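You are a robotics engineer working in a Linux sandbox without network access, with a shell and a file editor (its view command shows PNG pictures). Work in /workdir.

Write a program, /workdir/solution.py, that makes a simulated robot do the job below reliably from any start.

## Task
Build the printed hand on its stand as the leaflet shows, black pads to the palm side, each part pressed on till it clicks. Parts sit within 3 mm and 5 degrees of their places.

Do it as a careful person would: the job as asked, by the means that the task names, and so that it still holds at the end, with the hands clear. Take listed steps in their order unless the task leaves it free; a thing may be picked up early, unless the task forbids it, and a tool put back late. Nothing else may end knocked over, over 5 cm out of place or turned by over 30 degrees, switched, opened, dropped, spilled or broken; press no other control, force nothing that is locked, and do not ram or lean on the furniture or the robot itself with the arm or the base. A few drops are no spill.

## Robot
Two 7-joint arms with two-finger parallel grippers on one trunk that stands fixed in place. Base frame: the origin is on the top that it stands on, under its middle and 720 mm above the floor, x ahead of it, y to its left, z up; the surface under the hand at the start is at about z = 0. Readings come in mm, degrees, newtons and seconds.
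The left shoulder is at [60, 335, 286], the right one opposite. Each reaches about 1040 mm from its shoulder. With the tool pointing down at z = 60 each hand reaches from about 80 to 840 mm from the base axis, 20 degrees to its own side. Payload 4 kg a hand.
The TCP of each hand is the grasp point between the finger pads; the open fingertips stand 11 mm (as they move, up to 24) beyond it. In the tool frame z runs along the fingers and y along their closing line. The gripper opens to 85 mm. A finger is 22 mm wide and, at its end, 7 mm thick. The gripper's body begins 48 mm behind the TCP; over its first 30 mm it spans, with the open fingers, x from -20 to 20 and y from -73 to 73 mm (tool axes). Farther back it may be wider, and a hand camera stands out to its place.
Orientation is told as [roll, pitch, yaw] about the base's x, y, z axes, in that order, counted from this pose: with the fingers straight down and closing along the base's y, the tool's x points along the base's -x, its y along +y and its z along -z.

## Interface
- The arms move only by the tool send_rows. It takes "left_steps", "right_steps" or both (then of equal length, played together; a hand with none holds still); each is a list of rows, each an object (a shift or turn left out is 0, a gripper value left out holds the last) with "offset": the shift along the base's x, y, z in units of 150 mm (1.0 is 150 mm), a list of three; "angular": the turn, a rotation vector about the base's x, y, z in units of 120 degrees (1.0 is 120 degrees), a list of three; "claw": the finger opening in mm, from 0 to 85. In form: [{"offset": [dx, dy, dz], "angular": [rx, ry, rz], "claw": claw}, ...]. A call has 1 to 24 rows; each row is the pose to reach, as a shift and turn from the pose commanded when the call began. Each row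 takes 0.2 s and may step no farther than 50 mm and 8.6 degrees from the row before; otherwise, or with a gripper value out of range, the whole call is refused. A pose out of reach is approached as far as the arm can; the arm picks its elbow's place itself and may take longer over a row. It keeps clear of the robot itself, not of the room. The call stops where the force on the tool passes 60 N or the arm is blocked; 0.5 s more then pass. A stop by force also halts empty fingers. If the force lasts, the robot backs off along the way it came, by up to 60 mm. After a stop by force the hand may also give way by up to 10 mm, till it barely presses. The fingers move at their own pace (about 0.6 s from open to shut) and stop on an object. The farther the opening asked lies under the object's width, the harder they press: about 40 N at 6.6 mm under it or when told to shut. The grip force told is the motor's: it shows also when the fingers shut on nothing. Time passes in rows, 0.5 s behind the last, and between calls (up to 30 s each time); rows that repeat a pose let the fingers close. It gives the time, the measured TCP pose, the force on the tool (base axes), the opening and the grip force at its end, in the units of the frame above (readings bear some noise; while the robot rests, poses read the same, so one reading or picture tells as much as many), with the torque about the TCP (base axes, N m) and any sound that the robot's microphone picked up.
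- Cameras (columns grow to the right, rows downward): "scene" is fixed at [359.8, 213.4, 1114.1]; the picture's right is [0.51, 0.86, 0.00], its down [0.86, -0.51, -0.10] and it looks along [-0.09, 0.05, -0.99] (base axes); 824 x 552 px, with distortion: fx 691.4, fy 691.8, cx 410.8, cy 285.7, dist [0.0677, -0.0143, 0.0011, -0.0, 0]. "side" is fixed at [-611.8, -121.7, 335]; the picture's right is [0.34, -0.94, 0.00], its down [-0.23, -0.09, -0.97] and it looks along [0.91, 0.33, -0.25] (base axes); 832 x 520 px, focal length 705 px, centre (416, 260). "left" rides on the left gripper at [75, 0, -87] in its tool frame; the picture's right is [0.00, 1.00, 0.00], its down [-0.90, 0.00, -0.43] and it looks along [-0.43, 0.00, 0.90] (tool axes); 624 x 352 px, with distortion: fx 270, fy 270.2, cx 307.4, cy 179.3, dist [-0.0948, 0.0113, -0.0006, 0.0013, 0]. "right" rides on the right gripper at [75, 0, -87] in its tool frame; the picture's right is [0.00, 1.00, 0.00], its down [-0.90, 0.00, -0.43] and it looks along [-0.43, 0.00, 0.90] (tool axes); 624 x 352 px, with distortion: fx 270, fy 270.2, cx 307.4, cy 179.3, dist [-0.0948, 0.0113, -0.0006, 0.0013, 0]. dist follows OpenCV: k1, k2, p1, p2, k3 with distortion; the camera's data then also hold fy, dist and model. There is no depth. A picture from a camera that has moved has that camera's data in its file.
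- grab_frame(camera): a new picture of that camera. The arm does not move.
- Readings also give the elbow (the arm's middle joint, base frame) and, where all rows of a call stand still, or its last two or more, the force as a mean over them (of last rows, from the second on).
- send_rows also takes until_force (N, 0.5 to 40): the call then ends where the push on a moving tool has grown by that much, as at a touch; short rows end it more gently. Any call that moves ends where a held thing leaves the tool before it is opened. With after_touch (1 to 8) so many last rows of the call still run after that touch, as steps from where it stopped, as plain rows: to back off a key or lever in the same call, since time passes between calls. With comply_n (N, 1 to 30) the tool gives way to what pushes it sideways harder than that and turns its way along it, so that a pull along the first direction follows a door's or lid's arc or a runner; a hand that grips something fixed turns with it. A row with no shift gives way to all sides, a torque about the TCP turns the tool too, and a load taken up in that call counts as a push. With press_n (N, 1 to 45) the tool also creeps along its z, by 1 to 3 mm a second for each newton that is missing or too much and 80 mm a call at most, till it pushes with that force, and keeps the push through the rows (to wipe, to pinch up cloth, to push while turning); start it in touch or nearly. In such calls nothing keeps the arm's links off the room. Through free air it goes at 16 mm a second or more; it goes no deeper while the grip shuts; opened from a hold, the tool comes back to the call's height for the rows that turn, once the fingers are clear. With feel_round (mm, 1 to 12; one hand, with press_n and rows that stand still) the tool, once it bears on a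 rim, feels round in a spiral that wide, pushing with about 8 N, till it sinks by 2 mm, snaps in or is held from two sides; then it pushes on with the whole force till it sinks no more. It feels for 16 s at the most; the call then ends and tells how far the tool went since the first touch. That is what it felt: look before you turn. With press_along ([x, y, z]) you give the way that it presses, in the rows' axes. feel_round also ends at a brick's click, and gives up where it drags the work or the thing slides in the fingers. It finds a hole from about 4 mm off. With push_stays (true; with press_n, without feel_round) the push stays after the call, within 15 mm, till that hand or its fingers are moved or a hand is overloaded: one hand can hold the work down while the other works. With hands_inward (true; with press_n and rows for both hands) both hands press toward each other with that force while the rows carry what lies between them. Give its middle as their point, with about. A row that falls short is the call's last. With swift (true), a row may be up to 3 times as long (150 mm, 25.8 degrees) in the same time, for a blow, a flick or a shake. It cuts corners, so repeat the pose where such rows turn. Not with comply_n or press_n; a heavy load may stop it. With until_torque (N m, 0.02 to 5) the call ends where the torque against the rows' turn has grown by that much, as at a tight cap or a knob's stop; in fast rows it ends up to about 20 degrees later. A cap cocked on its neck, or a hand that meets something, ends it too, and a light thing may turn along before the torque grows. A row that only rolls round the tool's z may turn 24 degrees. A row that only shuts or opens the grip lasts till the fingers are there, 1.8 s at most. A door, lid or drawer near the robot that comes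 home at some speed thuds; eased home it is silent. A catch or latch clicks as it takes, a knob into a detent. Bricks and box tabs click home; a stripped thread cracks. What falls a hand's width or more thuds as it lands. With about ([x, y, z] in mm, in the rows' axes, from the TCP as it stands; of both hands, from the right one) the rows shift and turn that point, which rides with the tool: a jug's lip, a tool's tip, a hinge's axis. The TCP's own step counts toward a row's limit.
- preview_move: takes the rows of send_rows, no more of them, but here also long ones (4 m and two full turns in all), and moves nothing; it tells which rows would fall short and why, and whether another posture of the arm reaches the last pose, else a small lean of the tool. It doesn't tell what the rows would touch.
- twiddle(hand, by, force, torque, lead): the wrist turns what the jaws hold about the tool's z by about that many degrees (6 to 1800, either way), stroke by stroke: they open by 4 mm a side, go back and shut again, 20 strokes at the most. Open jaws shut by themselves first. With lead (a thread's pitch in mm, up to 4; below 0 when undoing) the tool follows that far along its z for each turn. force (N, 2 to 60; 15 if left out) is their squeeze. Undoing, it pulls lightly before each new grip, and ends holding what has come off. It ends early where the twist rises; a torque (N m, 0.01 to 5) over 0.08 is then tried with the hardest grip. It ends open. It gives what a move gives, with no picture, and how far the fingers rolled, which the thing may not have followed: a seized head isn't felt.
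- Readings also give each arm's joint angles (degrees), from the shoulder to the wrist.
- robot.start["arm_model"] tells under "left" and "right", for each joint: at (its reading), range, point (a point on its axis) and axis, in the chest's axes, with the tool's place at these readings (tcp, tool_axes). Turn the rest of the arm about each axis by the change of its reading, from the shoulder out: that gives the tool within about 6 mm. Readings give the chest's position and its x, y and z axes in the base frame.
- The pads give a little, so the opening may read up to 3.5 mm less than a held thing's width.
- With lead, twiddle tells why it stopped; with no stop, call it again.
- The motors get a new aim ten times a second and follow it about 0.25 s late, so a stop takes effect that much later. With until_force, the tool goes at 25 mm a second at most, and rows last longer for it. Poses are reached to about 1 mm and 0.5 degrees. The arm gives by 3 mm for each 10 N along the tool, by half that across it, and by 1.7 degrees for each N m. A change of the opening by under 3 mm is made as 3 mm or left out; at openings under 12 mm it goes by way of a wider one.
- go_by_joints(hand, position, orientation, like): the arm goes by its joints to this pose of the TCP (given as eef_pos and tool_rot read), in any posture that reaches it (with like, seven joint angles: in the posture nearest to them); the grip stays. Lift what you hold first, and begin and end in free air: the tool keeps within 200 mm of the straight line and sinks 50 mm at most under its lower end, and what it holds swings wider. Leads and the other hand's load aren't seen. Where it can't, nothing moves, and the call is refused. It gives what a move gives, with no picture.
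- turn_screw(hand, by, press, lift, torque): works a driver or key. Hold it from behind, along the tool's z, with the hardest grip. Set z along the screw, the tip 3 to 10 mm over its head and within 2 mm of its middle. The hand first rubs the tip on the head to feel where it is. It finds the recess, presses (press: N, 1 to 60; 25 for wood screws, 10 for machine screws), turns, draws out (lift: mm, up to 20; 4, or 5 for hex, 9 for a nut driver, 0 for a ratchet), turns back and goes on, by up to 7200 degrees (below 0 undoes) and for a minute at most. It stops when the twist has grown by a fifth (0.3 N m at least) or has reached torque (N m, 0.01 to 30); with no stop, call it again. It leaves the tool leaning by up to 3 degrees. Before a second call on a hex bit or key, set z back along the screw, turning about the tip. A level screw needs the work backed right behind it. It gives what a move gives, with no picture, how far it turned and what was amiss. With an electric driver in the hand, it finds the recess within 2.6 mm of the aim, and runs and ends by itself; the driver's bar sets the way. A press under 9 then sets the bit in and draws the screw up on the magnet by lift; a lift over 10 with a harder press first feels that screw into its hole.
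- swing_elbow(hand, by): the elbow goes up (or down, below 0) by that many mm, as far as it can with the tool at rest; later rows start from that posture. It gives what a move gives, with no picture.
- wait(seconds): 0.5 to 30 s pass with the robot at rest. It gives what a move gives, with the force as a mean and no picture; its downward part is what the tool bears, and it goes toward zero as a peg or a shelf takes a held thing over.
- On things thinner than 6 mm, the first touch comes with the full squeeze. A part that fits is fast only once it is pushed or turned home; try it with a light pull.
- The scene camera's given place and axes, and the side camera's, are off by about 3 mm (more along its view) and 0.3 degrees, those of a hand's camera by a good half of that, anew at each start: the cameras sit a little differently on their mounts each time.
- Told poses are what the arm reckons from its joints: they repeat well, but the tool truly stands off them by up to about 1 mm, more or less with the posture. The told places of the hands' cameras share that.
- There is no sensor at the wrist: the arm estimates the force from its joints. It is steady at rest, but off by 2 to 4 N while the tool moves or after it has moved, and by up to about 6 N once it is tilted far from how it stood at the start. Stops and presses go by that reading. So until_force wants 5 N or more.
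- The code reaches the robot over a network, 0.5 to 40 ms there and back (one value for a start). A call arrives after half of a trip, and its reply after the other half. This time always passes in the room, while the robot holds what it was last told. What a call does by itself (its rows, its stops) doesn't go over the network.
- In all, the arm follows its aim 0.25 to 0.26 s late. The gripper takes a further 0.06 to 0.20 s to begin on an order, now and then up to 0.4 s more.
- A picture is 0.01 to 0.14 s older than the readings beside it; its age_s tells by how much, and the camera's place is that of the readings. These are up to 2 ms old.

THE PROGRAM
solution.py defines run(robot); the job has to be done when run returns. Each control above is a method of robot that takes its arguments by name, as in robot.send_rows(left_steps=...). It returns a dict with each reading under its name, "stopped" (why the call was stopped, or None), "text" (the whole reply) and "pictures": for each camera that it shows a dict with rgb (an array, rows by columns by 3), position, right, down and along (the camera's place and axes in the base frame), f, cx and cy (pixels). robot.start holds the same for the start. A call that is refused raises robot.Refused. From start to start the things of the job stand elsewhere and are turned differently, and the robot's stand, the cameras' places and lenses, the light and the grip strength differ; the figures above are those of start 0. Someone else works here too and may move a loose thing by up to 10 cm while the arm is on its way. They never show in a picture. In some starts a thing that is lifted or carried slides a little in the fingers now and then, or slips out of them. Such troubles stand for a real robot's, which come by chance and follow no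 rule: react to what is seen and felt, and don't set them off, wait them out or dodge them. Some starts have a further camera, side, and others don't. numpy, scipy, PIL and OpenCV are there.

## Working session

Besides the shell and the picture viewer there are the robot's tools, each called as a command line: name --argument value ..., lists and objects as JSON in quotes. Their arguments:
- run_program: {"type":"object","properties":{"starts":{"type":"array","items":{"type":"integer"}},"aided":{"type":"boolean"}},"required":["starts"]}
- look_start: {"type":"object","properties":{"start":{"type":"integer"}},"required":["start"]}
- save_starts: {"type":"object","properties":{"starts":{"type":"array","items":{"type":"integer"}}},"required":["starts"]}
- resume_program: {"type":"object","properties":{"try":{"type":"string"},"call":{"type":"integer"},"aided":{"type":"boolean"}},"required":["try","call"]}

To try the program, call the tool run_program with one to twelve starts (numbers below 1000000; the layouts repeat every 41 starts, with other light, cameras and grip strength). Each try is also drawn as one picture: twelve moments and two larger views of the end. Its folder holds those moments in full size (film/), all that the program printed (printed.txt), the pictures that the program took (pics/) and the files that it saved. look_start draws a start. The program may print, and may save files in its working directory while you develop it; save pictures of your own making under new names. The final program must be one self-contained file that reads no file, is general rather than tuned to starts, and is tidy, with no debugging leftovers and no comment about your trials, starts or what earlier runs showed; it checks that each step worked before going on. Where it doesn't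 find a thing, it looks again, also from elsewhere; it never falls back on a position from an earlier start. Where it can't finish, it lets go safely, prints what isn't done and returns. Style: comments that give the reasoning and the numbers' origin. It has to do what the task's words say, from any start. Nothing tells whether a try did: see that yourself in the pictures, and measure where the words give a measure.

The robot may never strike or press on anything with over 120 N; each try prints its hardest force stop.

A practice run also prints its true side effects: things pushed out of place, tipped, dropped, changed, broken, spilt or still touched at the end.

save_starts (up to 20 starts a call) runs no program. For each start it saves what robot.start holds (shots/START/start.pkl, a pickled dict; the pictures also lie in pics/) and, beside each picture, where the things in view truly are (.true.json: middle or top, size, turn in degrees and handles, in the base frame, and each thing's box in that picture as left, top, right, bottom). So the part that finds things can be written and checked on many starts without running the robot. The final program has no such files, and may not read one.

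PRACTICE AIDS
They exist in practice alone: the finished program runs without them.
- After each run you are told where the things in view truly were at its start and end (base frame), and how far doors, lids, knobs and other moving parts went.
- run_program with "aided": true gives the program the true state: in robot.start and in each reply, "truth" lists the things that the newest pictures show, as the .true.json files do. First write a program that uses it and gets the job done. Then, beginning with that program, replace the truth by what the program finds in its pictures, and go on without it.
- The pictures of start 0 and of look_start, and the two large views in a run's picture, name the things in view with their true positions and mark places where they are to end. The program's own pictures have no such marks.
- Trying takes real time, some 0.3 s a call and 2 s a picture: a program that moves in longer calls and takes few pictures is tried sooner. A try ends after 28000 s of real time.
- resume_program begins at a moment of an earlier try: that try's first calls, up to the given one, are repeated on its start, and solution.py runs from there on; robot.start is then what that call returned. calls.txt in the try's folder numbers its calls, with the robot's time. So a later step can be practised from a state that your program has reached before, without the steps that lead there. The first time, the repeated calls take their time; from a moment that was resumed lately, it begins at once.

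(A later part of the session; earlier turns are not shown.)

```bash
cd /workdir; cat src/a_model.py src/a_parts.py src/b_arm.py
```

```text
"""Builds the printed hand on its stand, in the leaflet's order.

The fixed camera finds the stand, the leaflet and most parts. The hand cameras
are calibrated on the stand and then tell the parts apart and find their pads.
Each part is gripped across its pad, measured in the fingers and pressed on
till it clicks. A part that can't be gripped that way where it is (too near the
robot, hemmed in, fallen over) is first stood on a free spot of the table.

Lengths are in mm, angles in degrees, forces in N; poses are 4 x 4 matrices.
"""
import copy
import itertools
from collections import Counter, namedtuple
from operator import attrgetter

import cv2
import numpy as np
from scipy.ndimage import map_coordinates
from scipy.sparse.csgraph import dijkstra
from scipy.spatial.transform import Rotation


class Setback(Exception):
    """A step didn't work; it is worth looking afresh and trying again."""


class DeadEnd(Exception):
    """Trying again won't help."""


# ---------------------------------------------------------------------- poses

def shift(x=0.0, y=0.0, z=0.0):
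    pose = np.eye(4)
    pose[:3, 3] = x, y, z
    return pose


def spin(vector):
    pose = np.eye(4)
    pose[:3, :3] = cv2.Rodrigues(np.radians(np.asarray(vector, float)))[0]
    return pose


def spin_of(pose):
    return Rotation.from_matrix(pose[..., :3, :3]).as_rotvec(degrees=True)


def flat(x=0.0, y=0.0, yaw=0.0):
    return shift(x, y) @ spin([0, 0, yaw])


def yaw_of(pose):
    return np.degrees(np.arctan2(pose[..., 1, 0], pose[..., 0, 0]))


def lean_of(tool):
    """How far the fingers are from pointing straight down."""
    return np.degrees(np.arccos(np.clip(-tool[..., 2, 2], -1, 1)))


def wrap(angle):
    return (angle + 180) % 360 - 180


def moved(pose, points):
    """Points (n, 3) carried by one pose or by a stack of poses."""
    return np.asarray(points) @ np.swapaxes(pose[..., :3, :3], -1, -2) + pose[..., None, :3, 3]


def between(start, goal, share):
    pose = spin(share * spin_of(goal @ inverse(start))) @ start
    pose[:3, 3] = start[:3, 3] + share * (goal[:3, 3] - start[:3, 3])
    return pose


def camera_pose(picture):
    pose = np.eye(4)
    pose[:3] = np.transpose([picture[key] for key in ("right", "down", "along", "position")])
    return pose


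def length(vectors):
    return np.linalg.norm(vectors, axis=-1)


def unit(vectors):
    return vectors / np.maximum(length(vectors), 1e-9)[..., None]


inverse = np.linalg.inv
BY_COST = attrgetter("cost")
SQUARE = np.array([(-1, -1, 1), (-1, 1, 1), (1, -1, 1), (1, 1, 1)], float)
DOWN = np.diag([-1.0, 1.0, -1.0, 1.0])      # the tool at roll = pitch = yaw = 0


# ------------------------------------------------------------------ obstacles

Solid = namedtuple("Solid", "pose half skin")     # a box, grown all round by its skin


def box(pose, low, high, skin=0.0):
    low, high = np.array(low, float), np.array(high, float)
    return Solid(pose @ shift(*(low + high) / 2), (high - low) / 2, skin)


def rod(start, end, radius):
    along = np.array(end, float) - start
    pose = shift(*start)
    pose[:3, :3] = Rotation.align_vectors([unit(along)], [[0, 0, 1]])[0].as_matrix()
    return box(pose, (0, 0, 0), (0, 0, length(along)), radius)


def corners(xs, ys, zs):
    return np.array(list(itertools.product(xs, ys, zs)), float)


def distance(points, solids):
    """How far each point is from the nearest solid; below zero inside one."""
    points = np.asarray(points, np.float32)
    columns = np.ascontiguousarray(points.reshape(-1, 3).T)
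    nearest = np.full(columns.shape[1], 1e4, np.float32)
    for pose, half, skin in solids:
        pose = pose.astype(np.float32)
        out = np.abs(pose[:3, :3].T @ (columns - pose[:3, 3:])) - half.astype(np.float32)[:, None]
        gap = np.sqrt((np.maximum(out, 0) ** 2).sum(0)) + np.minimum(out.max(0), 0)
        nearest = np.minimum(nearest, gap - np.float32(skin))
    return nearest.reshape(points.shape[:-1])


def screened(points, eye, solids):
    """Which of the points have a solid between them and the eye."""
    if not solids:
        return np.zeros(len(points), bool)
    poses, halves, skins = (np.array(column) for column in zip(*solids))
    backs, bounds = inverse(poses), (halves + skins[:, None])[:, None]
    start = moved(backs, [eye])
    way = moved(backs, points) - start + 1e-9
    near, far = (-bounds - start) / way, (bounds - start) / way
    enter = np.minimum(near, far).max(2, initial=0)
    leave = np.maximum(near, far).min(2, initial=1)
    # Where a line of sight crosses a solid's bounds, some of its points are tried on the shape.
    k, n = np.nonzero(enter < leave)
    tried = start[k] + np.linspace(enter[k, n], leave[k, n], 7).T[:, 1:-1, None] * way[k, n, None]
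    hit = length(np.maximum(np.abs(tried) - halves[k, None], 0)).min(1) <= skins[k]
    return np.isin(np.arange(len(points)), n[hit])


def trunk_solids(skin):
    """The mast between the arms: foot, cross plate, leaning tube and head (measured)."""
    base = np.eye(4)
    return [rod((0, 0, 0), (0, 0, 45), 50 + skin),
            box(base, (-115, -28, 85), (74, 28, 110), skin),
            box(base, (-115, -36, 85), (-45, 36, 122), skin),
            rod((0, 0, 110), (-170, 0, 760), 20 + skin),
            box(base, (-205, -55, 760), (-125, 55, 850), skin)]


# The stand is screwed to the bench, so the furniture is told in its frame: x to
# the thumb's side, y away from the PALM SIDE label. All measured in pictures.
TABLE_LOW, TABLE_HIGH = np.array([-650, -330]), np.array([650, 470])
PLATE = np.array([65, 45, 8])       # a top corner of the stand's plate
SEAT_HEIGHT = 26.0                  # top of its black block
# The leaflet's sloping board, told from the middle of the ground that it stands on.
BOARD = shift(0, -19, 135) @ spin([60, 0, 0])
BOARD_HALF = np.array([210, 151, 0])


def wall_solids(stand):
    """Pegboard wall, the spools hanging on it and the side wall, with 35 mm to spare."""
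    return [box(stand, (-2000, 478, -100), (2000, 900, 2000), 35),
            box(stand, (-700, 390, 490), (560, 900, 900), 20),
            box(stand, (1010, -2000, -100), (1500, 2000, 2000), 35)]


def stand_solids(stand, skin):
    """The plate, the block and its peg."""
    return [box(stand, PLATE * (-1, -1, 0), PLATE, skin),
            box(stand, (-30, -18, 0), (30, 18, SEAT_HEIGHT), skin),
            box(stand, (-11, -7, 0), (11, 7, 41), skin)]


def ground_at(stand, point):
    """The height of what a loose thing rests on there: the bench or the stand's plate."""
    return PLATE[2] * (np.abs(moved(inverse(stand), [point])[0, :2]) < PLATE[:2]).all()


def leaflet_solids(leaflet, skin):
    """The board, and three steps that fill the room of its prop."""
    return ([box(leaflet @ BOARD, -BOARD_HALF - (0, 0, 5), BOARD_HALF, skin)]
            + [box(leaflet, (-210, y, 0), (210, 97, z), skin)
               for y, z in ((-70, 40), (-30, 110), (20, 195))])


def finger_reach(opening):
    """The fingers swing on 57 mm links, so their tips draw back as they open."""
    return min(24.0, np.sqrt(57.2 ** 2 - (opening / 2 - 4.9) ** 2) - 32)


def finger_solids(tool, opening):
    """The fingers and their links, as they stand in their own camera's way."""
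    y, tip = opening / 2, finger_reach(opening)
    solids = []
    for side in (tool, tool @ spin([0, 0, 180])):
        link = side @ shift(0, y, tip - 36) @ spin([30, 0, 0])
        solids += [box(side, (-12, y - 1, tip - 50), (12, y + 14, tip + 1)),
                   box(link, (-20, -3, -60), (20, 30, 0)),
                   box(side, (-20, 10, -70), (20, 60, tip - 50))]
    return solids


def gripper_balls(opening):
    """Balls (x, y, z, radius) in the tool frame that fill out the hand, as measured."""
    y, tip = opening / 2, finger_reach(opening)
    finger = [(x, y + 3.5, tip - 3.5, 3.8) for x in (-7.5, 0, 7.5)]
    finger += [(x, y + 6.5, tip - z, 6.5) for x in (-4.5, 4.5) for z in (12, 22, 32)]
    finger += [(x, y + 8, tip - 45, 8) for x in (-11, 11)]
    finger += [(0, y + 20, tip - 51, 14), (0, 42 + y / 2, tip - 68, 15), (0, 60, tip - 90, 16),
               (0, 8 + y / 2, -48, 19), (0, 20, -72, 22), (63, 28, -152, 23)]
    middle = [(0, 0, -z, 40) for z in range(112, 290, 32)]
    middle += [(82, 0, -97, 23), (55, 0, -110, 13), (63, 0, -152, 23), (-43, 0, -100, 23)]
    return np.array(finger + [(x, -y, z, r) for x, y, z, r in finger] + middle, float)
# ---------------------------------------------------------------------- parts
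# A part's frame lies in the mouth of its socket: z up, x to the thumb's side,
# the black pad towards -y. Sizes were measured in close pictures.

PEG = 10.0          # height of the small pegs
HALF = 9.5          # half the width of a link or fingertip
PAD_MIDDLE = 13.0   # the grip's middle, beyond the TCP: 11 mm short of the fingers' ends
LEANS = 0, 15, -15, 30, -30, 45, -45, 58, -58       # of the hand, about its closing line

# A convex piece of a thing's picture. Its rim is brighter inside (sign 1) or darker (-1), and
# doesn't show within the pieces in `hidden`. A flat one only shows from the side it is `facing`.
Piece = namedtuple("Piece", "corners sign hidden facing", defaults=((), None))
# A grip's tool pose is told in the part's frame. A direct one also serves to press the part on.
Grip = namedtuple("Grip", "tool width direct")


def rounded(half_x, half_y, radius, z):
    """A level rectangle with rounded corners."""
    return np.vstack([corners(np.array([-1, 1]) * (half_x - radius * (1 - np.cos(angle))),
                              np.array([-1, 1]) * (half_y - radius * (1 - np.sin(angle))), [z])
                      for angle in np.linspace(0, np.pi / 2, 5)])


def grip_at(x, z, yaw, lean):
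    return shift(x, 0, z) @ spin([0, 0, yaw]) @ spin([0, lean, 0]) @ DOWN @ shift(z=-PAD_MIDDLE)


# The plate's rounded rim shows 2 mm under its top. Its sides can shine like that top, so its
# near edges are left out.
LABEL = Piece(corners((-20, 20), [-17.5], (11, 22)), 1, facing=(0, -1, 0.2))
STAND = [Piece(SQUARE * (PLATE - (0, 0, 2)), 1, [Piece(SQUARE * (PLATE - (2, 2, 8)), 1)]),
         Piece(np.vstack([rounded(28, 17, 8, 6), rounded(28, 17, 8, SEAT_HEIGHT)]), -1, [LABEL])]


class Part:
    """A link or a fingertip."""
    width = 2 * HALF    # between the fingers
    socket = PEG        # how far it sinks onto its peg
    hover = 65          # carried this far over its seat, it clears the tallest link
    play = (0.4, 0.3, 2, 0.3, 0.5, 0.5)     # in the jaws, along and about its own axes

    def __init__(self, name, colour, step, height, pegged, under, peg):
        self.name, self.colour, self.step = name, colour, step
        self.under = under              # the part whose peg it goes onto
        self.seat = shift(*peg) @ (under.seat if under else np.eye(4))      # in the stand's frame
        self.height, self.pegged = height, pegged
        self.top = height - PEG if pegged else height
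        self.middle = np.array([0, 0, self.top / 2 + 3 * pegged])
        self.pieces = self.outline()
        self.grips = self.ways_to_grip()

    def outline(self):
        """Its coloured body and peg, then the pad and the two steel pins that have no colour."""
        circle = 3.2 * np.exp(1j * np.radians(range(0, 360, 45)))
        pad = corners((-5.6, 5.6), (-9.3, -10), (4, self.top - (4 if self.pegged else 8.5)))
        marks = [Piece(pad, -1, facing=(0, -1, 0))]
        marks += [Piece(np.c_[np.full(8, side * HALF), circle.real, 5 + circle.imag], -1,
                        facing=(side, 0, 0)) for side in (1, -1)]
        foot = rounded(HALF, HALF, 5.5, 0)
        if not self.pegged:
            dome = [rounded(*np.cos(a) * np.array([9.1, 9.1, 5.5]), self.top - 10 * (1 - np.sin(a)))
                    for a in np.radians([0, 25, 50, 75])]
            return [Piece(np.vstack([foot] + dome), 1, marks)] + marks
        body = Piece(np.vstack([foot, rounded(9, 9, 5.5, self.top - 1.3),
                                rounded(7.7, 7.7, 4.5, self.top)]), 1)
        key = np.array([(-5.2, 3.7), (5.2, 3.7), (3.2, -3.7), (-3.2, -3.7)])
        peg = Piece(np.vstack([np.c_[key * size, np.full(4, self.top + z)]
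                               for size, z in ((1, 0), (1, PEG - 2.5), (0.68, PEG))]), 1)
        return [body._replace(hidden=[peg] + marks), peg._replace(hidden=[body])] + marks

    def ways_to_grip(self):
        """Only an upright grip across the pad is direct: it fits between the built fingers."""
        z = max(14, (self.top - 9) * self.pegged)       # the fingers end above its foot
        return [self.grip(grip_at(0, z, yaw, lean), lean == 0 and yaw % 180 == 0)
                for yaw in range(0, 360, 15) for lean in LEANS]

    def grip(self, tool, direct=False):
        body = np.vstack([piece.corners for piece in self.pieces if piece.sign > 0])
        return Grip(tool, 2 * np.abs(moved(inverse(tool), body)[:, 1]).max(), direct)

    def solids(self, pose, skin):
        body = box(pose, (-4.5, -4.5, 3), (4.5, 4.5, self.top - 4), 5 + skin)
        peg = box(pose, (-5.2, -3.7, self.top), (5.2, 3.7, self.height), skin)
        return [body, peg] if self.pegged else [body]

    def balls(self):
        return np.array([(0, 0, z, 11) for z in np.linspace(8, self.height - 10, 3)])


class Palm(Part):
    """The palm: a slab on a narrow wrist, with a ledge for the thumb."""
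    TOP, LEDGE = 84.0, 40.0
    width, socket, hover = 26, 15, 42
    play = (1.5, 0.4, 2, 0.4, 2, 1)

    def __init__(self):
        super().__init__("palm", "white", 2, self.TOP + PEG, True, None, (0, 0, SEAT_HEIGHT))

    def outline(self):
        """Its upward faces are brighter than what is round them; its upper pad is black."""
        body = Piece(corners((-47, 48), (-14, 14), (self.LEDGE - 1, self.TOP)), 1)
        return [Piece(corners((-47, 47), (-13, 13), [self.TOP]), 1),
                Piece(corners((47, 75), (-13, 13), [self.LEDGE]), 1, [body]),
                Piece(corners((-38, 38), [-13.5], (60, 77)), -1, facing=(0, -1, 0))]

    def ways_to_grip(self):
        """Pressing on wants a grip over the socket; the others only serve to fetch it."""
        ways = [(0, 0), (0, 15), (0, -15), (25, 0), (-25, 0)]
        ways += [(33 * side, lean * side) for side in (1, -1) for lean in (20, 40, 60)]
        return [Grip(grip_at(x, self.TOP - 13, 0, lean) @ flat(yaw=yaw), self.width, x == 0)
                for x, lean in ways for yaw in (0, 180)]

    def solids(self, pose, skin):
        return [box(pose, (-47, -13, 0), (47, 13, self.TOP), skin),
                box(pose, (47, -13, 20), (75, 13, self.LEDGE), skin),
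                box(pose, (-41, -4, self.TOP), (41, 4, self.height), skin),
                box(pose, (58, -4, self.LEDGE), (69, 4, self.LEDGE + PEG), skin)]

    def balls(self):
        return np.array([(x, 0, z, 18) for z, xs in ((14, (-14, 14)), (42, (-32, 0, 32)),
                                                     (36, [60]), (72, (-34, 0, 34))) for x in xs])


def parts_of_the_hand():
    """All parts by the leaflet's steps (step 1 is the stand); within a step, the lowest first."""
    palm = Palm()
    thumb = Part("thumb link", "red", 3, 44, True, palm, (63.7, 0, Palm.LEDGE))
    parts = [palm, thumb, Part("thumb tip", "red", 4, 29, False, thumb, (0, 0, thumb.top))]
    # Per finger: its peg along the palm; the heights of long link, short link and tip.
    for colour, x, heights in (("orange", 35.25, (48, 35, 25)), ("blue", 11.75, (52, 38, 26)),
                               ("green", -11.75, (49, 36, 25)), ("yellow", -35.25, (41, 31, 23))):
        under, peg = palm, (x, 0, Palm.TOP)
        names = f"long {colour} link", f"short {colour} link", f"{colour} fingertip"
        for step, name, height in zip((5, 6, 7), names, heights):
            parts.append(Part(name, colour, step, height, step < 7, under, peg))
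            under, peg = parts[-1], (0, 0, parts[-1].top)
    return sorted(parts, key=lambda part: (part.step, part.seat[2, 3] + part.height))


PARTS = parts_of_the_hand()
PALM = PARTS[0]
# ----------------------------------------------------------------------- arms

ROW_MM, ROW_DEGREES = 45.0, 8.2     # a little under what one row may step
JOINT_SPARE = np.array([8, 8, 8, 2.5, 8, 4, 8])     # the elbow's stop limits the near reach


class Arm:
    """One arm: its kinematics, and the calls that move it."""

    def __init__(self, robot, side):
        self.robot, self.side = robot, side
        model = robot.start["arm_model"][side]
        chest = shift(*robot.start["chest position"])
        chest[:3, :3] = np.transpose(robot.start["chest axes"])
        self.zero, self.limits = np.array(model["at"]), np.array(model["range"])
        self.points = moved(chest, model["point"])
        self.axes = unit(np.array(model["axis"]) @ chest[:3, :3].T)
        tool = shift(*model["tcp"])
        tool[:3, :3] = Rotation.from_matrix(np.transpose(model["tool_axes"])).as_matrix()
        self.tool = chest @ tool
        self.base = self.points[0] * (1, 1, 0)
        self.outward = np.sign(self.base[1])
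        self.mount = np.eye(4)      # how the hand camera truly sits on its told place
        self.stand = None           # the stand where this arm's own readings put it
        self.held, self.hold = None, np.eye(4)  # the part in the fingers; its pose in the tool
        self.sounds = []
        self.read(robot.start)
        self.aim = self.pose        # the pose last commanded, which rows count from
        self.camera = inverse(self.pose) @ camera_pose(robot.start["pictures"][side])

    def read(self, reply):
        self.pose = shift(*reply[self.side + "_eef_pos"])
        turned = Rotation.from_euler("xyz", reply[self.side + "_tool_rot"], degrees=True)
        self.pose[:3, :3] = turned.as_matrix() @ DOWN[:3, :3]
        self.joints = np.array(reply[self.side + "_joint angles"], float)
        self.opening = reply[self.side + "_grip_width"]
        if reply.get("heard"):
            self.sounds.append(str(reply["heard"]))

    # Kinematics, each for a stack of postures or poses at once.

    def forward(self, joints):
        """Tool poses, and a point on each joint's axis and its direction."""
        frames = np.tile(np.eye(4), (len(joints), 1, 1))
        points, axes = [], []
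        for angle, point, axis in zip(np.radians(joints - self.zero).T, self.points, self.axes):
            points.append(frames[:, :3, :3] @ point + frames[:, :3, 3])
            axes.append(frames[:, :3, :3] @ axis)
            step = np.tile(np.eye(4), (len(joints), 1, 1))
            step[:, :3, :3] = Rotation.from_rotvec(angle[:, None] * axis).as_matrix()
            step[:, :3, 3] = point - step[:, :3, :3] @ point
            frames = frames @ step
        return frames @ self.tool, np.stack(points, 1), np.stack(axes, 1)

    def follow(self, joints, goals, rounds=2):
        """The postures that rows lead to: the robot moves its joints as little as it can."""
        for turn in range(rounds + 1):
            tools, points, axes = self.forward(joints)
            # 300 mm count as much as one radian.
            turns = spin_of(goals[:, :3, :3] @ tools[:, :3, :3].transpose(0, 2, 1))
            miss = np.c_[(goals - tools)[:, :3, 3] / 300, np.radians(turns)]
            if turn == rounds:
                break
            slopes = np.concatenate([np.cross(axes, tools[:, None, :3, 3] - points) / 300, axes], 2)
            normal = slopes.transpose(0, 2, 1) @ slopes + 1e-4 * np.eye(6)
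            change = np.degrees(slopes @ np.linalg.solve(normal, miss[..., None]))[..., 0]
            joints = joints + change / np.maximum(1, np.abs(change).max(1, keepdims=True) / 20)
        inside = np.minimum(joints - self.limits[:, 0], self.limits[:, 1] - joints) > JOINT_SPARE
        # Under 18 degrees at the elbow the arm is all but stretched out.
        return joints, inside.all(1) & (length(miss) < 0.01) & (joints[:, 3] > 18)

    def polar(self, poses):
        """Poses as bearing, radius and height about the arm's base, wrist twist and lean (two)."""
        out = poses[:, :3, 3] - self.base
        bearing = np.degrees(np.arctan2(out[:, 1], out[:, 0]))
        back = Rotation.from_euler("z", -bearing[:, None], degrees=True)
        axes = back.as_matrix() @ poses[:, :3, :3]
        lean = (unit(np.cross([0, 0, -1], axes[:, :, 2]))
                * np.arccos(np.clip(-axes[:, 2, 2], -1, 1))[:, None])
        twist = yaw_of(Rotation.from_rotvec(-lean).as_matrix() @ axes)
        return np.c_[bearing, length(out[:, :2]), out[:, 2], twist, np.degrees(lean[:, :2])]

    def unpolar(self, polar):
        about = Rotation.from_euler("z", polar[:, :1], degrees=True)
        lean = Rotation.from_rotvec(np.c_[polar[:, 4:], 0 * polar[:, 0]], degrees=True)
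        twist = Rotation.from_euler("z", polar[:, 3:4] + 180, degrees=True)
        poses = np.tile(np.eye(4), (len(polar), 1, 1))
        poses[:, :3, :3] = (about * lean * twist).as_matrix() @ DOWN[:3, :3]
        poses[:, :3, 3] = self.base + about.apply(polar[:, [1, 1, 2]] * (1, 0, 1))
        return poses

    def posture(self, goals):
        """Elbow-up postures for these poses, and which of the poses are in reach."""
        polar = self.polar(goals)
        hand = self.axes[0, 2]      # the two arms count their joints as mirror images
        joints = np.tile([0.0, 25, 0, 95, 0, 60, 0], (len(goals), 1))
        joints[:, 0], joints[:, 6] = hand * polar[:, 0], hand * polar[:, 3]
        first = self.polar(self.forward(joints)[0])
        first[:, [0, 3]] = polar[:, [0, 3]]
        for share in np.linspace(0, 1, 7):
            joints, good = self.follow(joints, self.unpolar(first + share * (polar - first)),
                                       4 if share == 1 else 1)
        return joints, good & (np.abs(polar[:, [0, 3]]) < 167).all(1)

    def link_balls(self, joints):
        """Balls along the upper arm (clear of its own shoulder) and the forearm."""
        points = self.forward(joints)[1]
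        shoulder, elbow, wrist = points[:, 1], points[:, 3], points[:, 5]
        middles = [shoulder + k * (elbow - shoulder) for k in (0.45, 0.6, 0.8, 1)]
        middles += [elbow + k * (wrist - elbow) for k in (0.25, 0.5, 0.75, 1)]
        return np.stack(middles, 1), np.array([50, 50, 58, 74, 56, 46, 46, 56])

    def solids(self, skin, joints=None):
        """The moving links as obstacles, for the other arm or for a line of sight."""
        tools, points, _ = self.forward((self.joints if joints is None else joints)[None])
        tool, (shoulder, elbow, wrist) = tools[0], points[0, [1, 3, 5]]
        return [rod(shoulder, elbow, 64 + skin), rod(elbow, wrist, 58 + skin),
                rod(wrist, moved(tool, [(0, 0, -110)])[0], 42 + skin),
                box(tool, (-20, -73, -100), (20, 73, 24), skin),
                box(tool, (-58, -48, -172), (100, 48, -80), skin)]

    def pillar(self, skin):
        """The fixed column, its connector box behind, and the shoulder on top."""
        return [rod(self.base, self.base + (0, 0, 250), 47 + skin),
                box(shift(*self.base), (-68, -35, 0), (0, 35, 108), skin),
                rod(self.base + (0, 0, 265), self.base + (0, 0, 286), 68 + skin)]

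    # Moving.

    def line(self, goal, start=None, step=ROW_MM):
        start = self.aim if start is None else start
        rows = max(length((goal - start)[:3, 3]) / step,
                   length(spin_of(goal @ inverse(start))) / ROW_DEGREES, 1)
        return [between(start, goal, k) for k in np.linspace(0, 1, int(np.ceil(rows)) + 1)[1:]]

    def send(self, poses, opening=None, **options):
        """Runs through the poses, one a row. Tells why it ended early, if it did."""
        for first in range(0, len(poses), 24):
            rows = [{"offset": ((pose - self.aim)[:3, 3] / 150).tolist(),
                     "angular": (spin_of(pose @ inverse(self.aim)) / 120).tolist()}
                    for pose in poses[first:first + 24]]
            if opening is not None:
                rows[0]["claw"] = float(opening)
            reply = self.robot.send_rows(**{self.side + "_steps": rows}, **options)
            self.read(reply)
            ended = reply["stopped"] or next((key for key in reply if "out of reach" in key), None)
            last = poses[first:first + 24][-1]
            if ended or "press_n" in options:
                self.aim = self.pose
                return ended
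            if length((last - self.pose)[:3, 3]) > 4:   # after a press, the arm's give is lost
                last = self.pose
            # Each move ends some 0.4 mm off by chance. Leaning a little towards the readings
            # averages that out, and with it what was lost of the aim at the last stop.
            if last is not self.aim:
                self.aim = between(last, self.pose, 0.3)
        return None

    def move(self, poses, opening=None):
        ended = self.send(poses, opening)
        if ended:
            raise Setback(ended)

    def touch(self, goal, force, step=5):
        """Goes slowly towards the goal; tells whether it met something on the way."""
        ended = self.send(self.line(goal, step=step), until_force=force)
        if ended and "as much as was asked" not in ended:
            raise Setback(ended)
        return bool(ended)

    def press(self, force, seconds, **options):
        """Pushes straight down, whichever way the tool leans."""
        return self.send([self.aim] * round(seconds * 5), press_n=force, press_along=[0, 0, -1],
                         **options)

    def fingers(self, opening):
        self.send([self.aim], opening)

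    def holding(self):
        """Fingers that are told to shut close up as soon as the part is gone."""
        return self.held is not None and self.opening > 5

    def clicked(self):
        return any("snap" in sound or "click" in sound for sound in self.sounds)

    def swing(self, pose, joints):
        """Goes by the joints, in halves where the robot would find the arc too wide or deep."""
        postures = np.linspace(self.joints, joints, 9)
        tools = self.forward(postures)[0]
        places = tools[:, :3, 3]
        if (length(places - np.linspace(places[0], places[-1], 9)).max() > 160
                or places[:, 2].min() < places[[0, -1], 2].min() - 35):
            self.swing(tools[4], postures[4])
            return self.swing(pose, joints)
        turned = Rotation.from_matrix((pose @ DOWN)[:3, :3]).as_euler("xyz", degrees=True)
        reply = self.robot.go_by_joints(hand=self.side, position=pose[:3, 3].tolist(),
                                        orientation=turned.tolist(), like=joints.tolist())
        self.read(reply)
        self.aim = self.pose
        if reply["stopped"]:
            raise Setback(reply["stopped"])
        self.aim = between(pose, self.pose, 0.3)
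```

```bash
cd /workdir; cat src/d_bench.py src/e_plan.py
```

```text
# ---------------------------------------------------------------------- bench

PATCH = SQUARE * (15, 15, 0)    # as much of the bench as a part covers


class Thing:
    """A loose part on the bench, as far as it is known."""

    def __init__(self, colour, pose, part=None, sure=False):
        self.colour, self.pose, self.part = colour, pose, part
        self.sure = sure        # whether its kind, place and pad side are settled
        self.seen = []          # its blobs in the hand cameras' pictures
        self.eyes = []          # where it has been looked at from

    def middle(self):
        return moved(self.pose, [self.part.middle if self.part else (0, 0, 18)])[0]

    def standing(self):
        return self.pose[2, 2] > 0.9

    def solids(self, skin):
        if self.sure:
            return self.part.solids(self.pose, skin)
        if self.part is PALM:
            return [box(self.pose, (-75, -13, 0), (75, 13, PALM.height), 3 * skin)]
        if self.part:
            return self.part.solids(self.pose, 3 * skin)
        return [box(self.pose, (-9, -9, 0), (9, 9, 46), 5 * skin)]

    def extent(self, solids):
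        """Points that must all show for it to show whole; the stand's plate may hide its foot."""
        if self.part is PALM:
            return moved(self.pose, corners((-47, 0, 47), (-13, 13), [Palm.TOP]))
        height = self.part.height if self.part else 42
        points = moved(self.pose, corners((-9, 9), (-9, 9), (2, 18, height)))
        points[:, 2] = np.maximum(points[:, 2], PLATE[2] + 2)
        # Its place may be a rough one, but it is surely not inside anything else.
        gaps = distance(points, solids)
        return points[gaps >= min(1, gaps.max())]

    def identify(self, blob, guess, limit):
        """Weighs a new sight of it with the last three, or alone: it may have been nudged since."""
        for seen in [self.seen[-3:] + [blob]] + [[blob]] * bool(self.seen):
            best, *others = guess(seen)
            if best.cost < limit:
                self.part, self.pose, self.seen = best.part, best.pose, seen
                # Of a fallen part it is enough to know which end is its foot.
                axes = np.s_[:3, 1 if self.standing() else 2:3]
                rivals = [other for other in others if other.part is not best.part
                          or (other.pose * best.pose)[axes].sum(0).min() < 0.75]
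                # One view at least must tell plainly against each rival. A pad that is seen at
                # all squarely covers 10 to 30 % of a part; chance makes up to 3 %.
                self.sure = len(seen) > 1 and all((rival.costs - best.costs).max() > 0.055
                                                  for rival in rivals)
                return True
        return False


class Bench:
    """What stands where, kept up to date from every picture."""

    def __init__(self, robot):
        self.robot = robot
        self.arms = [Arm(robot, side) for side in ("left", "right")]
        self.stand = self.leaflet = None
        self.things, self.built = [], []
        self.unseen = np.zeros((0, 3))      # where a missing part could still be

    def other(self, arm):
        return self.arms[arm is self.arms[0]]

    def find(self, part):
        return next((thing for thing in self.things if thing.sure and thing.part is part), None)

    def coloured(self, colour):
        return [thing for thing in self.things if thing.colour == colour]

    def missing(self):
        return [part for part in PARTS if part not in self.built]

    def loose(self, colour):
        taken = self.built + [arm.held for arm in self.arms]
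        return [part for part in PARTS if part.colour == colour and part not in taken]

    def solids(self, spare, skip=(), stand=None):
        """All but the moving arms. With spare = 1 each is grown by how ill its place is known."""
        stand = self.stand if stand is None else stand
        solids = trunk_solids(6 * spare) + stand_solids(stand, spare)
        solids += leaflet_solids(self.leaflet, 9 * spare)
        for arm in self.arms:
            solids += arm.pillar(6 * spare)
        for part in self.built:
            solids += part.solids(stand @ part.seat, 0.5 * spare)
        for thing in self.things:
            solids += thing.solids(1.5 * spare) if thing not in skip else []
        return solids

    def grid(self, pitch, z, inset=0):
        return moved(self.stand, corners(*(np.arange(low + inset, high - inset, pitch)
                                           for low, high in zip(TABLE_LOW, TABLE_HIGH)), [z]))

    def picture(self, arm=None):
        """A new view from that arm's camera, or else from the fixed one."""
        name = arm.side if arm else "scene"
        blinds = [solid for each in self.arms if each is not arm for solid in each.solids(0)]
        if arm:
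            blinds += finger_solids(arm.pose, arm.opening) + arm.solids(0)[:1]
        for each in self.arms:
            blinds += each.held.solids(each.pose @ each.hold, 8) if each.held else []
        return View(self.robot.grab_frame(camera=name)["pictures"][name], blinds, arm)

    def look(self, arm=None):
        view = self.picture(arm)
        self.take_in(view)
        return view

    def take_in(self, view):
        self.take_in_palm(view)
        for colour in HUES:
            self.take_in_colour(view, colour)
        around = [view.shows(self.unseen + way, self.solids(0)) for way in PATCH]
        self.unseen = self.unseen[~(np.all(around, 0) & view.resolves(self.unseen))]

    def take_in_palm(self, view):
        if not self.loose("white"):
            return
        thing = next((thing for thing in self.things if thing.part is PALM), None)
        if not thing:
            pose = find_palm(view, self.grid(100, 0, 40), self.solids(0))
            if pose is None:
                return
            thing = Thing("white", pose, PALM)
            self.things.append(thing)
        solids = self.solids(0, [thing])
        if view.exact and not thing.sure and view.shows(thing.extent(solids), solids).all():
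            thing.eyes.append(view.pose[:3, 3])
            if not thing.identify(view, lambda views: guess_palm(views, thing.pose, solids), 0.3):
                self.things.remove(thing)

    def take_in_colour(self, view, colour):
        """Forgets what is no longer there, notes what is new, and examines what shows whole."""
        parts, found = self.loose(colour), list(blobs(view, colour))
        screens = self.solids(0.5, self.coloured(colour))

        def in_sight(thing):
            return (view.resolves(thing.middle())
                    and view.shows(thing.extent(screens), screens).all())

        for thing in self.coloured(colour):
            there = any(covers(blob, thing.middle()) for blob in found)
            if not parts or (not there and in_sight(thing)):
                self.things.remove(thing)
        for blob in sorted(found, key=lambda blob: -blob.area) if parts else []:
            if any(covers(blob, moved(self.stand @ part.seat, [part.middle])[0])
                   for part in self.built if part.colour == colour):
                continue
            owners = [thing for thing in self.coloured(colour) if covers(blob, thing.middle())]
            owners = owners or self.note(blob, colour)
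            if not (owners and view.exact and in_sight(owners[0])):
                continue
            for thing in owners:
                thing.eyes.append(view.pose[:3, 3])
            # Rough sightings may well be of one and the same thing; two examined ones are not.
            thing = max(owners, key=lambda thing: len(thing.seen))
            if thing.sure or sum(bool(each.seen) for each in owners) > 1:
                continue
            if thing.identify(blob, lambda seen: guess_part(parts, seen, self.stand), 0.15):
                self.settle_twins(thing, owners)

    def note(self, blob, colour):
        """Makes a new thing of a blob, unless it is a glimpse of something known."""
        view = blob.view
        spot = view.on_level(blob.pixel, 18)
        at = moved(inverse(self.stand), [spot])[0, :2]
        known = leaflet_solids(self.leaflet, 4) + trunk_solids(4)
        for thing in self.coloured(colour):
            known += thing.solids(4 if thing.sure else 1)
        for part in self.built:
            known += part.solids(self.stand @ part.seat, 8)
        # The smallest part shows 300 square mm; a third of it may do.
        if (blob.area > 100 * view.scale(spot) ** 2 and ((TABLE_LOW < at) & (at < TABLE_HIGH)).all()
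                and view.resolves(spot) and view.shows([spot], known)[0]):
            self.things.append(Thing(colour, shift(*spot[:2])))
            return self.things[-1:]
        return []

    def settle_twins(self, thing, owners):
        """No two things stand on one spot, and there is only one of each part."""
        for other in self.coloured(thing.colour):
            if other is thing:
                continue
            if other in owners or length(other.middle() - thing.middle()) < 16:
                self.things.remove(other)
            elif thing.sure and other.sure and other.part is thing.part:
                other.sure, other.seen, other.eyes = False, [], []
# ------------------------------------------------------------------- planning

BACK_OFF = 55.0     # the hand comes and goes this far along its own axis: more than a link's height
WIDE = 85.0         # fingers wide open, out of their camera's way

Way = namedtuple("Way", "cost arm grip opening")


def backed_off(tool, mm=BACK_OFF):
    return tool @ shift(z=-mm)


def from_above(tool):
    """Whether the fingers close level and lean no more than the hand's body allows."""
    return abs(tool[2, 1]) < 0.2 and lean_of(tool) < 62


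def grips_for(thing):
    part = thing.part
    grips = [grip for grip in part.grips if from_above(thing.pose @ grip.tool)]
    if thing.standing():
        return grips
    # To be fetched out of a corner, a fallen part may be taken any way round, or by its ends.
    level = shift(*thing.middle()) @ flat(yaw=yaw_of(thing.pose @ spin([0, 90, 0])))
    return grips + [part.grip(inverse(thing.pose) @ level @ grip_at(0, 0, yaw, lean))
                    for yaw in range(0, 360, 15) for lean in LEANS]


def raised(tools, floor=2):
    """The tools raised, where need be, till the fingers' lowest corner is at that height."""
    tools = tools.copy()
    tools[..., 2, 3] += np.maximum(floor - moved(tools, SQUARE * (11, 17, 24))[..., 2].min(-1), 0)
    return tools


class Planner:
    """Finds poses and routes that keep the arms, and what they hold, clear of everything."""

    def __init__(self, bench):
        self.bench = bench
        self.rests = {}
        self.trails = {arm.side: [] for arm in bench.arms}      # waypoints that have served lately
        self.chance = np.random.default_rng(0)

    def obstacles(self, arm, skip=None, resting=True):
        """The other arm counts as at rest, since it goes there before this one works."""
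        other = self.bench.other(arm)
        joints = self.rests[other][1] if resting else None
        return (self.bench.solids(1, [skip], arm.stand) + wall_solids(self.bench.stand)
                + other.solids(20, joints))

    @staticmethod
    def hand_room(tools, opening, solids):
        balls = gripper_balls(opening)
        places = moved(tools, balls[:, :3])
        return (np.minimum(distance(places, solids), 4 * places[..., 2] - 3 * balls[:, 3])
                - balls[:, 3]).min(-1)

    @staticmethod
    def load_room(poses, part, solids):
        balls = part.balls()
        return (distance(moved(poses, balls[:, :3]), solids) - balls[:, 3]).min(-1)

    @staticmethod
    def link_room(arm, joints, solids):
        places, radii = arm.link_balls(joints)
        return (distance(places, solids) - radii).min(-1) - 8

    def room(self, arm, tools, opening, solids, back=0):
        """The least gap round arm and hand at each pose and on the way back from it."""
        room = self.hand_room(tools, opening, solids)
        for mm in np.linspace(0, back, 5)[1:] if back else []:
            free = room > 0
            hand = self.hand_room(backed_off(tools[free], mm), opening, solids)
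            room[free] = np.minimum(room[free], hand)
        for mm in {0, back}:
            free = room > 0
            if free.any():
                joints, good = arm.posture(backed_off(tools[free], mm))
                links = np.where(good, self.link_room(arm, joints, solids), -1)
                room[free] = np.minimum(room[free], links)
        return room

    def room_to_look(self, arm, tools):
        """The same for fingers that may come shut and open only there."""
        solids = self.obstacles(arm)
        return np.min([self.room(arm, tools, WIDE, solids), self.hand_room(tools, 45, solids),
                       self.hand_room(tools, 5, solids)], 0)

    # Routes.

    def choose_rest(self, arm):
        """High up and drawn in, as far from the stand and the other arm as the walls allow."""
        polar = np.array([(arm.outward * bearing, radius, 340.0, 0, 0, 0)
                          for radius in (240, 300) for bearing in range(-50, 71, 10)])
        poses = arm.unpolar(polar)
        solids = wall_solids(self.bench.stand) + trunk_solids(20)
        rooms = self.room(arm, poses, WIDE, solids).reshape(2, -1)
        free = rooms > min(25, rooms.max() - 8)
        # It has to get there, so the first bearing that is blocked ends the choice.
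        blocked = np.maximum.accumulate(~free & np.maximum.accumulate(free, 1), 1)
        merit = arm.outward * polar[:, 0] + 0.1 * polar[:, 1]
        pose = poses[np.argmax(merit + 1000 * (free & ~blocked).ravel())]
        self.rests[arm] = pose, arm.posture(pose[None])[0][0]

    def route(self, arm, goal, solids, care=1.0):
        """The quickest clear chain of joint moves to the goal, as poses and postures; or None.

        Rows would let the elbow wander off on long ways, so these go by the joints. Where no
        roomy route is found, it looks for a tighter one (less `care`) among more waypoints.
        """
        ends = np.array([arm.aim, goal])
        poses = np.vstack([ends, self.waypoints(arm, ends, 0 if care == 1 else 250)])
        joints, good = arm.posture(poses)
        good &= self.hand_room(poses, arm.opening, solids) > 3
        good &= self.link_room(arm, joints, solids) > 0
        good[:2], joints[0] = True, arm.joints
        poses, joints = poses[good], joints[good]
        balls = gripper_balls(arm.opening)
        if arm.held:
            load = arm.held.balls()
            balls = np.vstack([balls, np.c_[moved(arm.hold, load[:, :3]), load[:, 3]]])

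        def gaps(tools, postures):
            """The room round the hand, under it, and round the arm."""
            places = moved(tools, balls[:, :3])
            # The bench counts as 50 mm high, since a link may have been moved to anywhere on it.
            return np.transpose([(distance(places, solids) - balls[:, 3]).min(1),
                                 (places[..., 2] - balls[:, 3]).min(1) - 50,
                                 self.link_room(arm, postures, solids)])

        at_ends = np.minimum(gaps(ends, joints[:2]) - 2, 3)
        if at_ends[1, [0, 2]].min() < -4:
            return None
        errors = np.zeros((len(poses), 3))      # of the arm's model, known only at the ends
        errors[:2] = (ends - arm.forward(joints[:2])[0])[:, :3, 3]

        def clear(i, j):
            postures = np.linspace(joints[i], joints[j], int(costs[i, j] / 1.5))
            tools = arm.forward(postures)[0]
            tools[:, :3, 3] += np.linspace(errors[i], errors[j], len(tools))
            # Near its ends a route may be as tight as they are; elsewhere it keeps 15 mm off.
            away = length(tools[:, None, :3, 3] - ends[:, :3, 3])[..., None]
            needed = np.minimum((at_ends + 0.1 * care * away).min(1), (15 * care, 6, 5 * care))
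            return (gaps(tools, postures) > needed).all()

        costs = np.abs(joints[:, None] - joints).max(2) + 20    # a stop takes as long as 20 degrees
        costs[costs > (np.inf if care == 1 else 110)] = 0       # a maze is crossed in short legs
        checked = set()
        for _ in range(int(300 / care)):
            before = dijkstra(costs, indices=0, return_predecessors=True)[1]
            if before[1] < 0:
                break
            chain = [1]
            while chain[0]:
                chain.insert(0, before[chain[0]])
            for leg in zip(chain, chain[1:]):
                if leg not in checked and not clear(*leg):
                    costs[leg] = costs[leg[::-1]] = 0
                    break
                checked.add(leg)
            else:
                self.trails[arm.side] = self.trails[arm.side][-24:] + list(poses[chain[:-1]])
                return [(poses[k], joints[k]) for k in chain[1:]]
        return self.route(arm, goal, solids, 0.3) if care == 1 else None

    def can_carry(self, thing, way, goal):
        """Whether there will be a route to the goal once the thing is lifted."""
        solids = self.obstacles(way.arm, thing)
        arm = copy.copy(way.arm)
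        arm.aim = backed_off(thing.pose @ way.grip.tool)
        arm.joints, arm.opening = arm.posture(arm.aim[None])[0][0], way.grip.width
        arm.held, arm.hold = thing.part, inverse(way.grip.tool)
        return self.route(arm, goal, solids) is not None

    def waypoints(self, arm, ends, scattered):
        """Poses behind and above both ends and between them, and so many more by chance."""
        first, last = arm.polar(ends)
        poses = [*backed_off(ends, 50), *backed_off(ends, 110), *self.trails[arm.side]]
        points = [arm.polar(np.array(poses))]
        for end, far in ((first, last), (last, first), ((first + last) / 2,) * 2):
            points.append([(end[0], radius, end[2] + rise, *turned)
                           for rise in (45, 110, 200, 290) if end[2] + rise < 480
                           for radius in {end[1], max(end[1] - 90, 240), 280, min(end[1] + 90, 460)}
                           for turned in {tuple(end[3:]), (far[3], 0, 0)}])
        points.append(np.linspace(first, last, scattered) + self.chance.normal(
            (0, 0, 80, 0, 0, 0), (12, 90, 80, 50, 12, 12), (scattered, 6)))
        return arm.unpolar(np.vstack([each for each in points if len(each)]))

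    # Places to look from.

    def viewpoints(self, arm, targets, lowest):
        """Tool poses, drawn by chance, whose camera has one of the targets in its picture."""
        count, draw = 500, self.chance.uniform
        poses = np.tile(np.eye(4), (count, 1, 1))
        pitch = self.chance.choice([0, 0, 0, 15, 30, -15], count)
        poses[:, :3, :3] = Rotation.from_euler("ZY", np.c_[draw(-180, 180, count), -pitch],
                                               degrees=True).as_matrix() @ DOWN[:3, :3]
        cameras = poses @ arm.camera
        rays = np.c_[draw(-0.95, 0.95, count), draw(-0.45, 0.4, count), np.ones(count)]
        rays = (cameras[:, :3, :3] @ rays[..., None])[..., 0]
        targets = targets[self.chance.integers(len(targets), size=count)]
        drop = lowest + 220 * draw(0, 1, count) ** 2 + cameras[:, 2, 3] - targets[:, 2]
        poses[:, :3, 3] = targets + rays * (drop / rays[:, 2])[:, None] - cameras[:, :3, 3]
        return poses[rays[:, 2] < -0.45]

    def best_views(self, lens, spots, worth, lowest, last_arm):
        """Arms and poses to look from, the best first.

        Each of `spots` is a set of points that must all show; worth(eyes) tells what it would
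        bring to see each spot from each eye.
        """
        choices = []
        for arm in self.bench.arms:
            tools = self.viewpoints(arm, np.array([points.mean(0) for points, _ in spots]), lowest)
            cameras = tools @ arm.camera
            gains = worth(cameras[:, :3, 3]).astype(float)
            for k, (points, _) in enumerate(spots):
                hidden = screened(moved(inverse(tools), points).reshape(-1, 3), arm.camera[:3, 3],
                                  finger_solids(np.eye(4), WIDE - 6))
                gains[:, k] *= (lens[arm].frames(lens[arm].pixels(points, cameras), 14).all(1)
                                & ~hidden.reshape(len(tools), -1).any(1))
            effort = np.abs(arm.polar(tools) - arm.polar(arm.aim[None])) @ (5, 1, 1, 2, 3, 3)
            gains /= (1 + effort / 1500 + 0.7 * (arm is not last_arm))[:, None]
            best = np.argsort(-gains.sum(1))[:250]
            best = best[self.room_to_look(arm, tools[best]) > 15][:40]
            for i in best:
                gain = sum(gains[i, k] for k, (points, solids) in enumerate(spots)
                           if gains[i, k] and not screened(points, cameras[i, :3, 3], solids).any())
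                if gain > 0:
                    choices.append((gain, arm, tools[i]))
        return [choice[1:] for choice in sorted(choices, key=lambda choice: -choice[0])]

    # Grips.

    def can_seat(self, arm, part, grip):
        if arm.stand is None or not grip.direct:
            return False
        tool = arm.stand @ part.seat @ grip.tool
        tools = np.array([shift(z=z) @ tool for z in np.linspace(0, part.hover, 4)])
        return (self.room(arm, tools, part.width + 12, self.obstacles(arm)) > 0).all()

    def ways_to_lift(self, thing, grips):
        """Every arm and opening that can take the thing by one of the grips, the best first."""
        ways, plain = [], thing.pose @ np.array([grip.tool for grip in grips])
        # On the stand's plate or beside it the fingers must stop higher, by its block also short.
        depths = [raised(plain)] + [raised(backed_off(plain, mm), PLATE[2] + 2) for mm in (0, 7)]
        for arm, gap, depth in itertools.product(self.bench.arms, (17, 10), range(3)):
            tools, solids = depths[depth], self.obstacles(arm, thing)
            openings = gap + 1 + 3 * np.round([(grip.width - 1) / 3 for grip in grips])
            for opening in set(openings):
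                some = np.flatnonzero(openings == opening)
                rooms = self.room(arm, tools[some], opening, solids, BACK_OFF)
                for k, room in zip(some[rooms > 0], rooms[rooms > 0]):
                    grip = Grip(inverse(thing.pose) @ tools[k], grips[k].width,
                                grips[k].direct and not depth)
                    cost = lean_of(tools[k]) + 25 * max(0, grip.width - thing.part.width - 1) ** 0.5
                    cost += 6 * max(0, 8 - room) + 15 * (gap < 12) + 65 * depth
                    ways.append(Way(cost, arm, grip, opening))
        return sorted(ways, key=BY_COST)

    def direct_ways(self, thing, last_arm):
        """The ways to lift it that also serve to press it on, with their travel counted in."""
        direct, part = [], thing.part
        # Only on the bench is it sure to stand straight; on a peg it can hang askew.
        if not thing.standing() or thing.pose[2, 3] > 3:
            return direct
        for way in self.ways_to_lift(thing, [grip for grip in part.grips if grip.direct]):
            arm, tool = way.arm, way.grip.tool
            if self.can_seat(arm, part, way.grip):
                stops = np.array([arm.aim, thing.pose @ tool, arm.stand @ part.seat @ tool])
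                twists = arm.polar(stops)[:, 3]
                effort = (np.abs(np.diff(twists)).sum() / 20 + 12 * (arm is not last_arm)
                          + np.maximum(np.abs(twists[1:]) - 140, 0).sum())
                direct.append(way._replace(cost=way.cost + effort))
        return sorted(direct, key=BY_COST)

    def free_spots(self, thing, keep_off):
        """Points on the bench with room round them, the handiest first."""
        bench = self.bench
        spots = bench.grid(35, 20, 70)
        free = distance(spots, bench.solids(1, [thing]))
        effort = length(spots - thing.middle()) + 0.5 * length(spots - bench.stand[:3, 3])
        effort += 6 * np.maximum(80 - free, 0)
        effort += 5 * np.maximum(140 - spots[:, 0], 0)      # better well before the mast
        if keep_off is not None:
            effort += 10 * np.maximum(150 - length(spots - keep_off), 0)
        effort[free < (85 if thing.part is PALM else 35)] = np.inf
        return spots[np.argsort(effort)] * (1, 1, 0)

    def stopovers(self, thing, ways, keep_off=None):
        """Ways to lift the thing, each with a pose on a free spot where it is easier to take.

        It is stood up for a direct grip. A fallen part that the hand can't lean in on far
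        enough for that is laid down again, turned so that it can.
        """
        part = thing.part
        nexts = [(arm, grip) for arm, grip in itertools.product(self.bench.arms, part.grips)
                 if grip.direct and lean_of(grip.tool) < 1 and self.can_seat(arm, part, grip)]
        yield from self.ways_to_put(thing, ways, np.eye(4), nexts, keep_off)
        if not thing.standing():
            middle = thing.middle()
            lying = shift(*-middle[:2], -ground_at(self.bench.stand, middle)) @ thing.pose
            nexts = [(arm, grip) for arm, grip in itertools.product(self.bench.arms, part.grips)
                     if from_above(lying @ grip.tool) and abs(lean_of(grip.tool) - 45) < 1]
            yield from self.ways_to_put(thing, ways, lying, nexts, keep_off)

    def ways_to_put(self, thing, ways, attitude, nexts, keep_off):
        """Ways and poses to put the thing down in that attitude for one of the next grips."""
        def cost(way):
            leans = lean_of(np.array([thing.pose, attitude]) @ way.grip.tool)
            return way.cost + leans.max() - leans[0]

        ways = sorted((way for way in ways if from_above(attitude @ way.grip.tool)), key=cost)[:16]
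        spots = self.free_spots(thing, keep_off)
        for batch in (spots[:25], spots[25:100:2], spots[100:300:4]) if ways else ():
            poses = np.array([flat(x, y, yaw) for x, y, _ in batch for yaw in range(0, 360, 30)])
            poses, handy = poses @ attitude, np.zeros(len(poses), bool)
            for arm, grip in nexts:
                # A spot must still serve when the part ends up a little off it.
                inward = shift(*15 * unit(arm.base - batch.mean(0)))
                handy |= np.all([self.room(arm, raised(off @ poses @ grip.tool), grip.width + 17,
                                           self.obstacles(arm, thing), BACK_OFF) > 5
                                 for off in (np.eye(4), inward)], 0)
            for way in ways if handy.any() else ():
                arm, tools = way.arm, raised(poses[handy] @ way.grip.tool)
                rooms = self.room(arm, tools, way.opening, self.obstacles(arm, thing), BACK_OFF)
                change = arm.polar(tools) - arm.polar((thing.pose @ way.grip.tool)[None])
                costs = np.abs(change) @ (6, 1, 0, 2, 4, 4) + 20 * np.maximum(6 - rooms, 0)
                if rooms.max() > 0:
                    yield way, poses[handy][np.where(rooms > 0, costs, np.inf).argmin()]
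```

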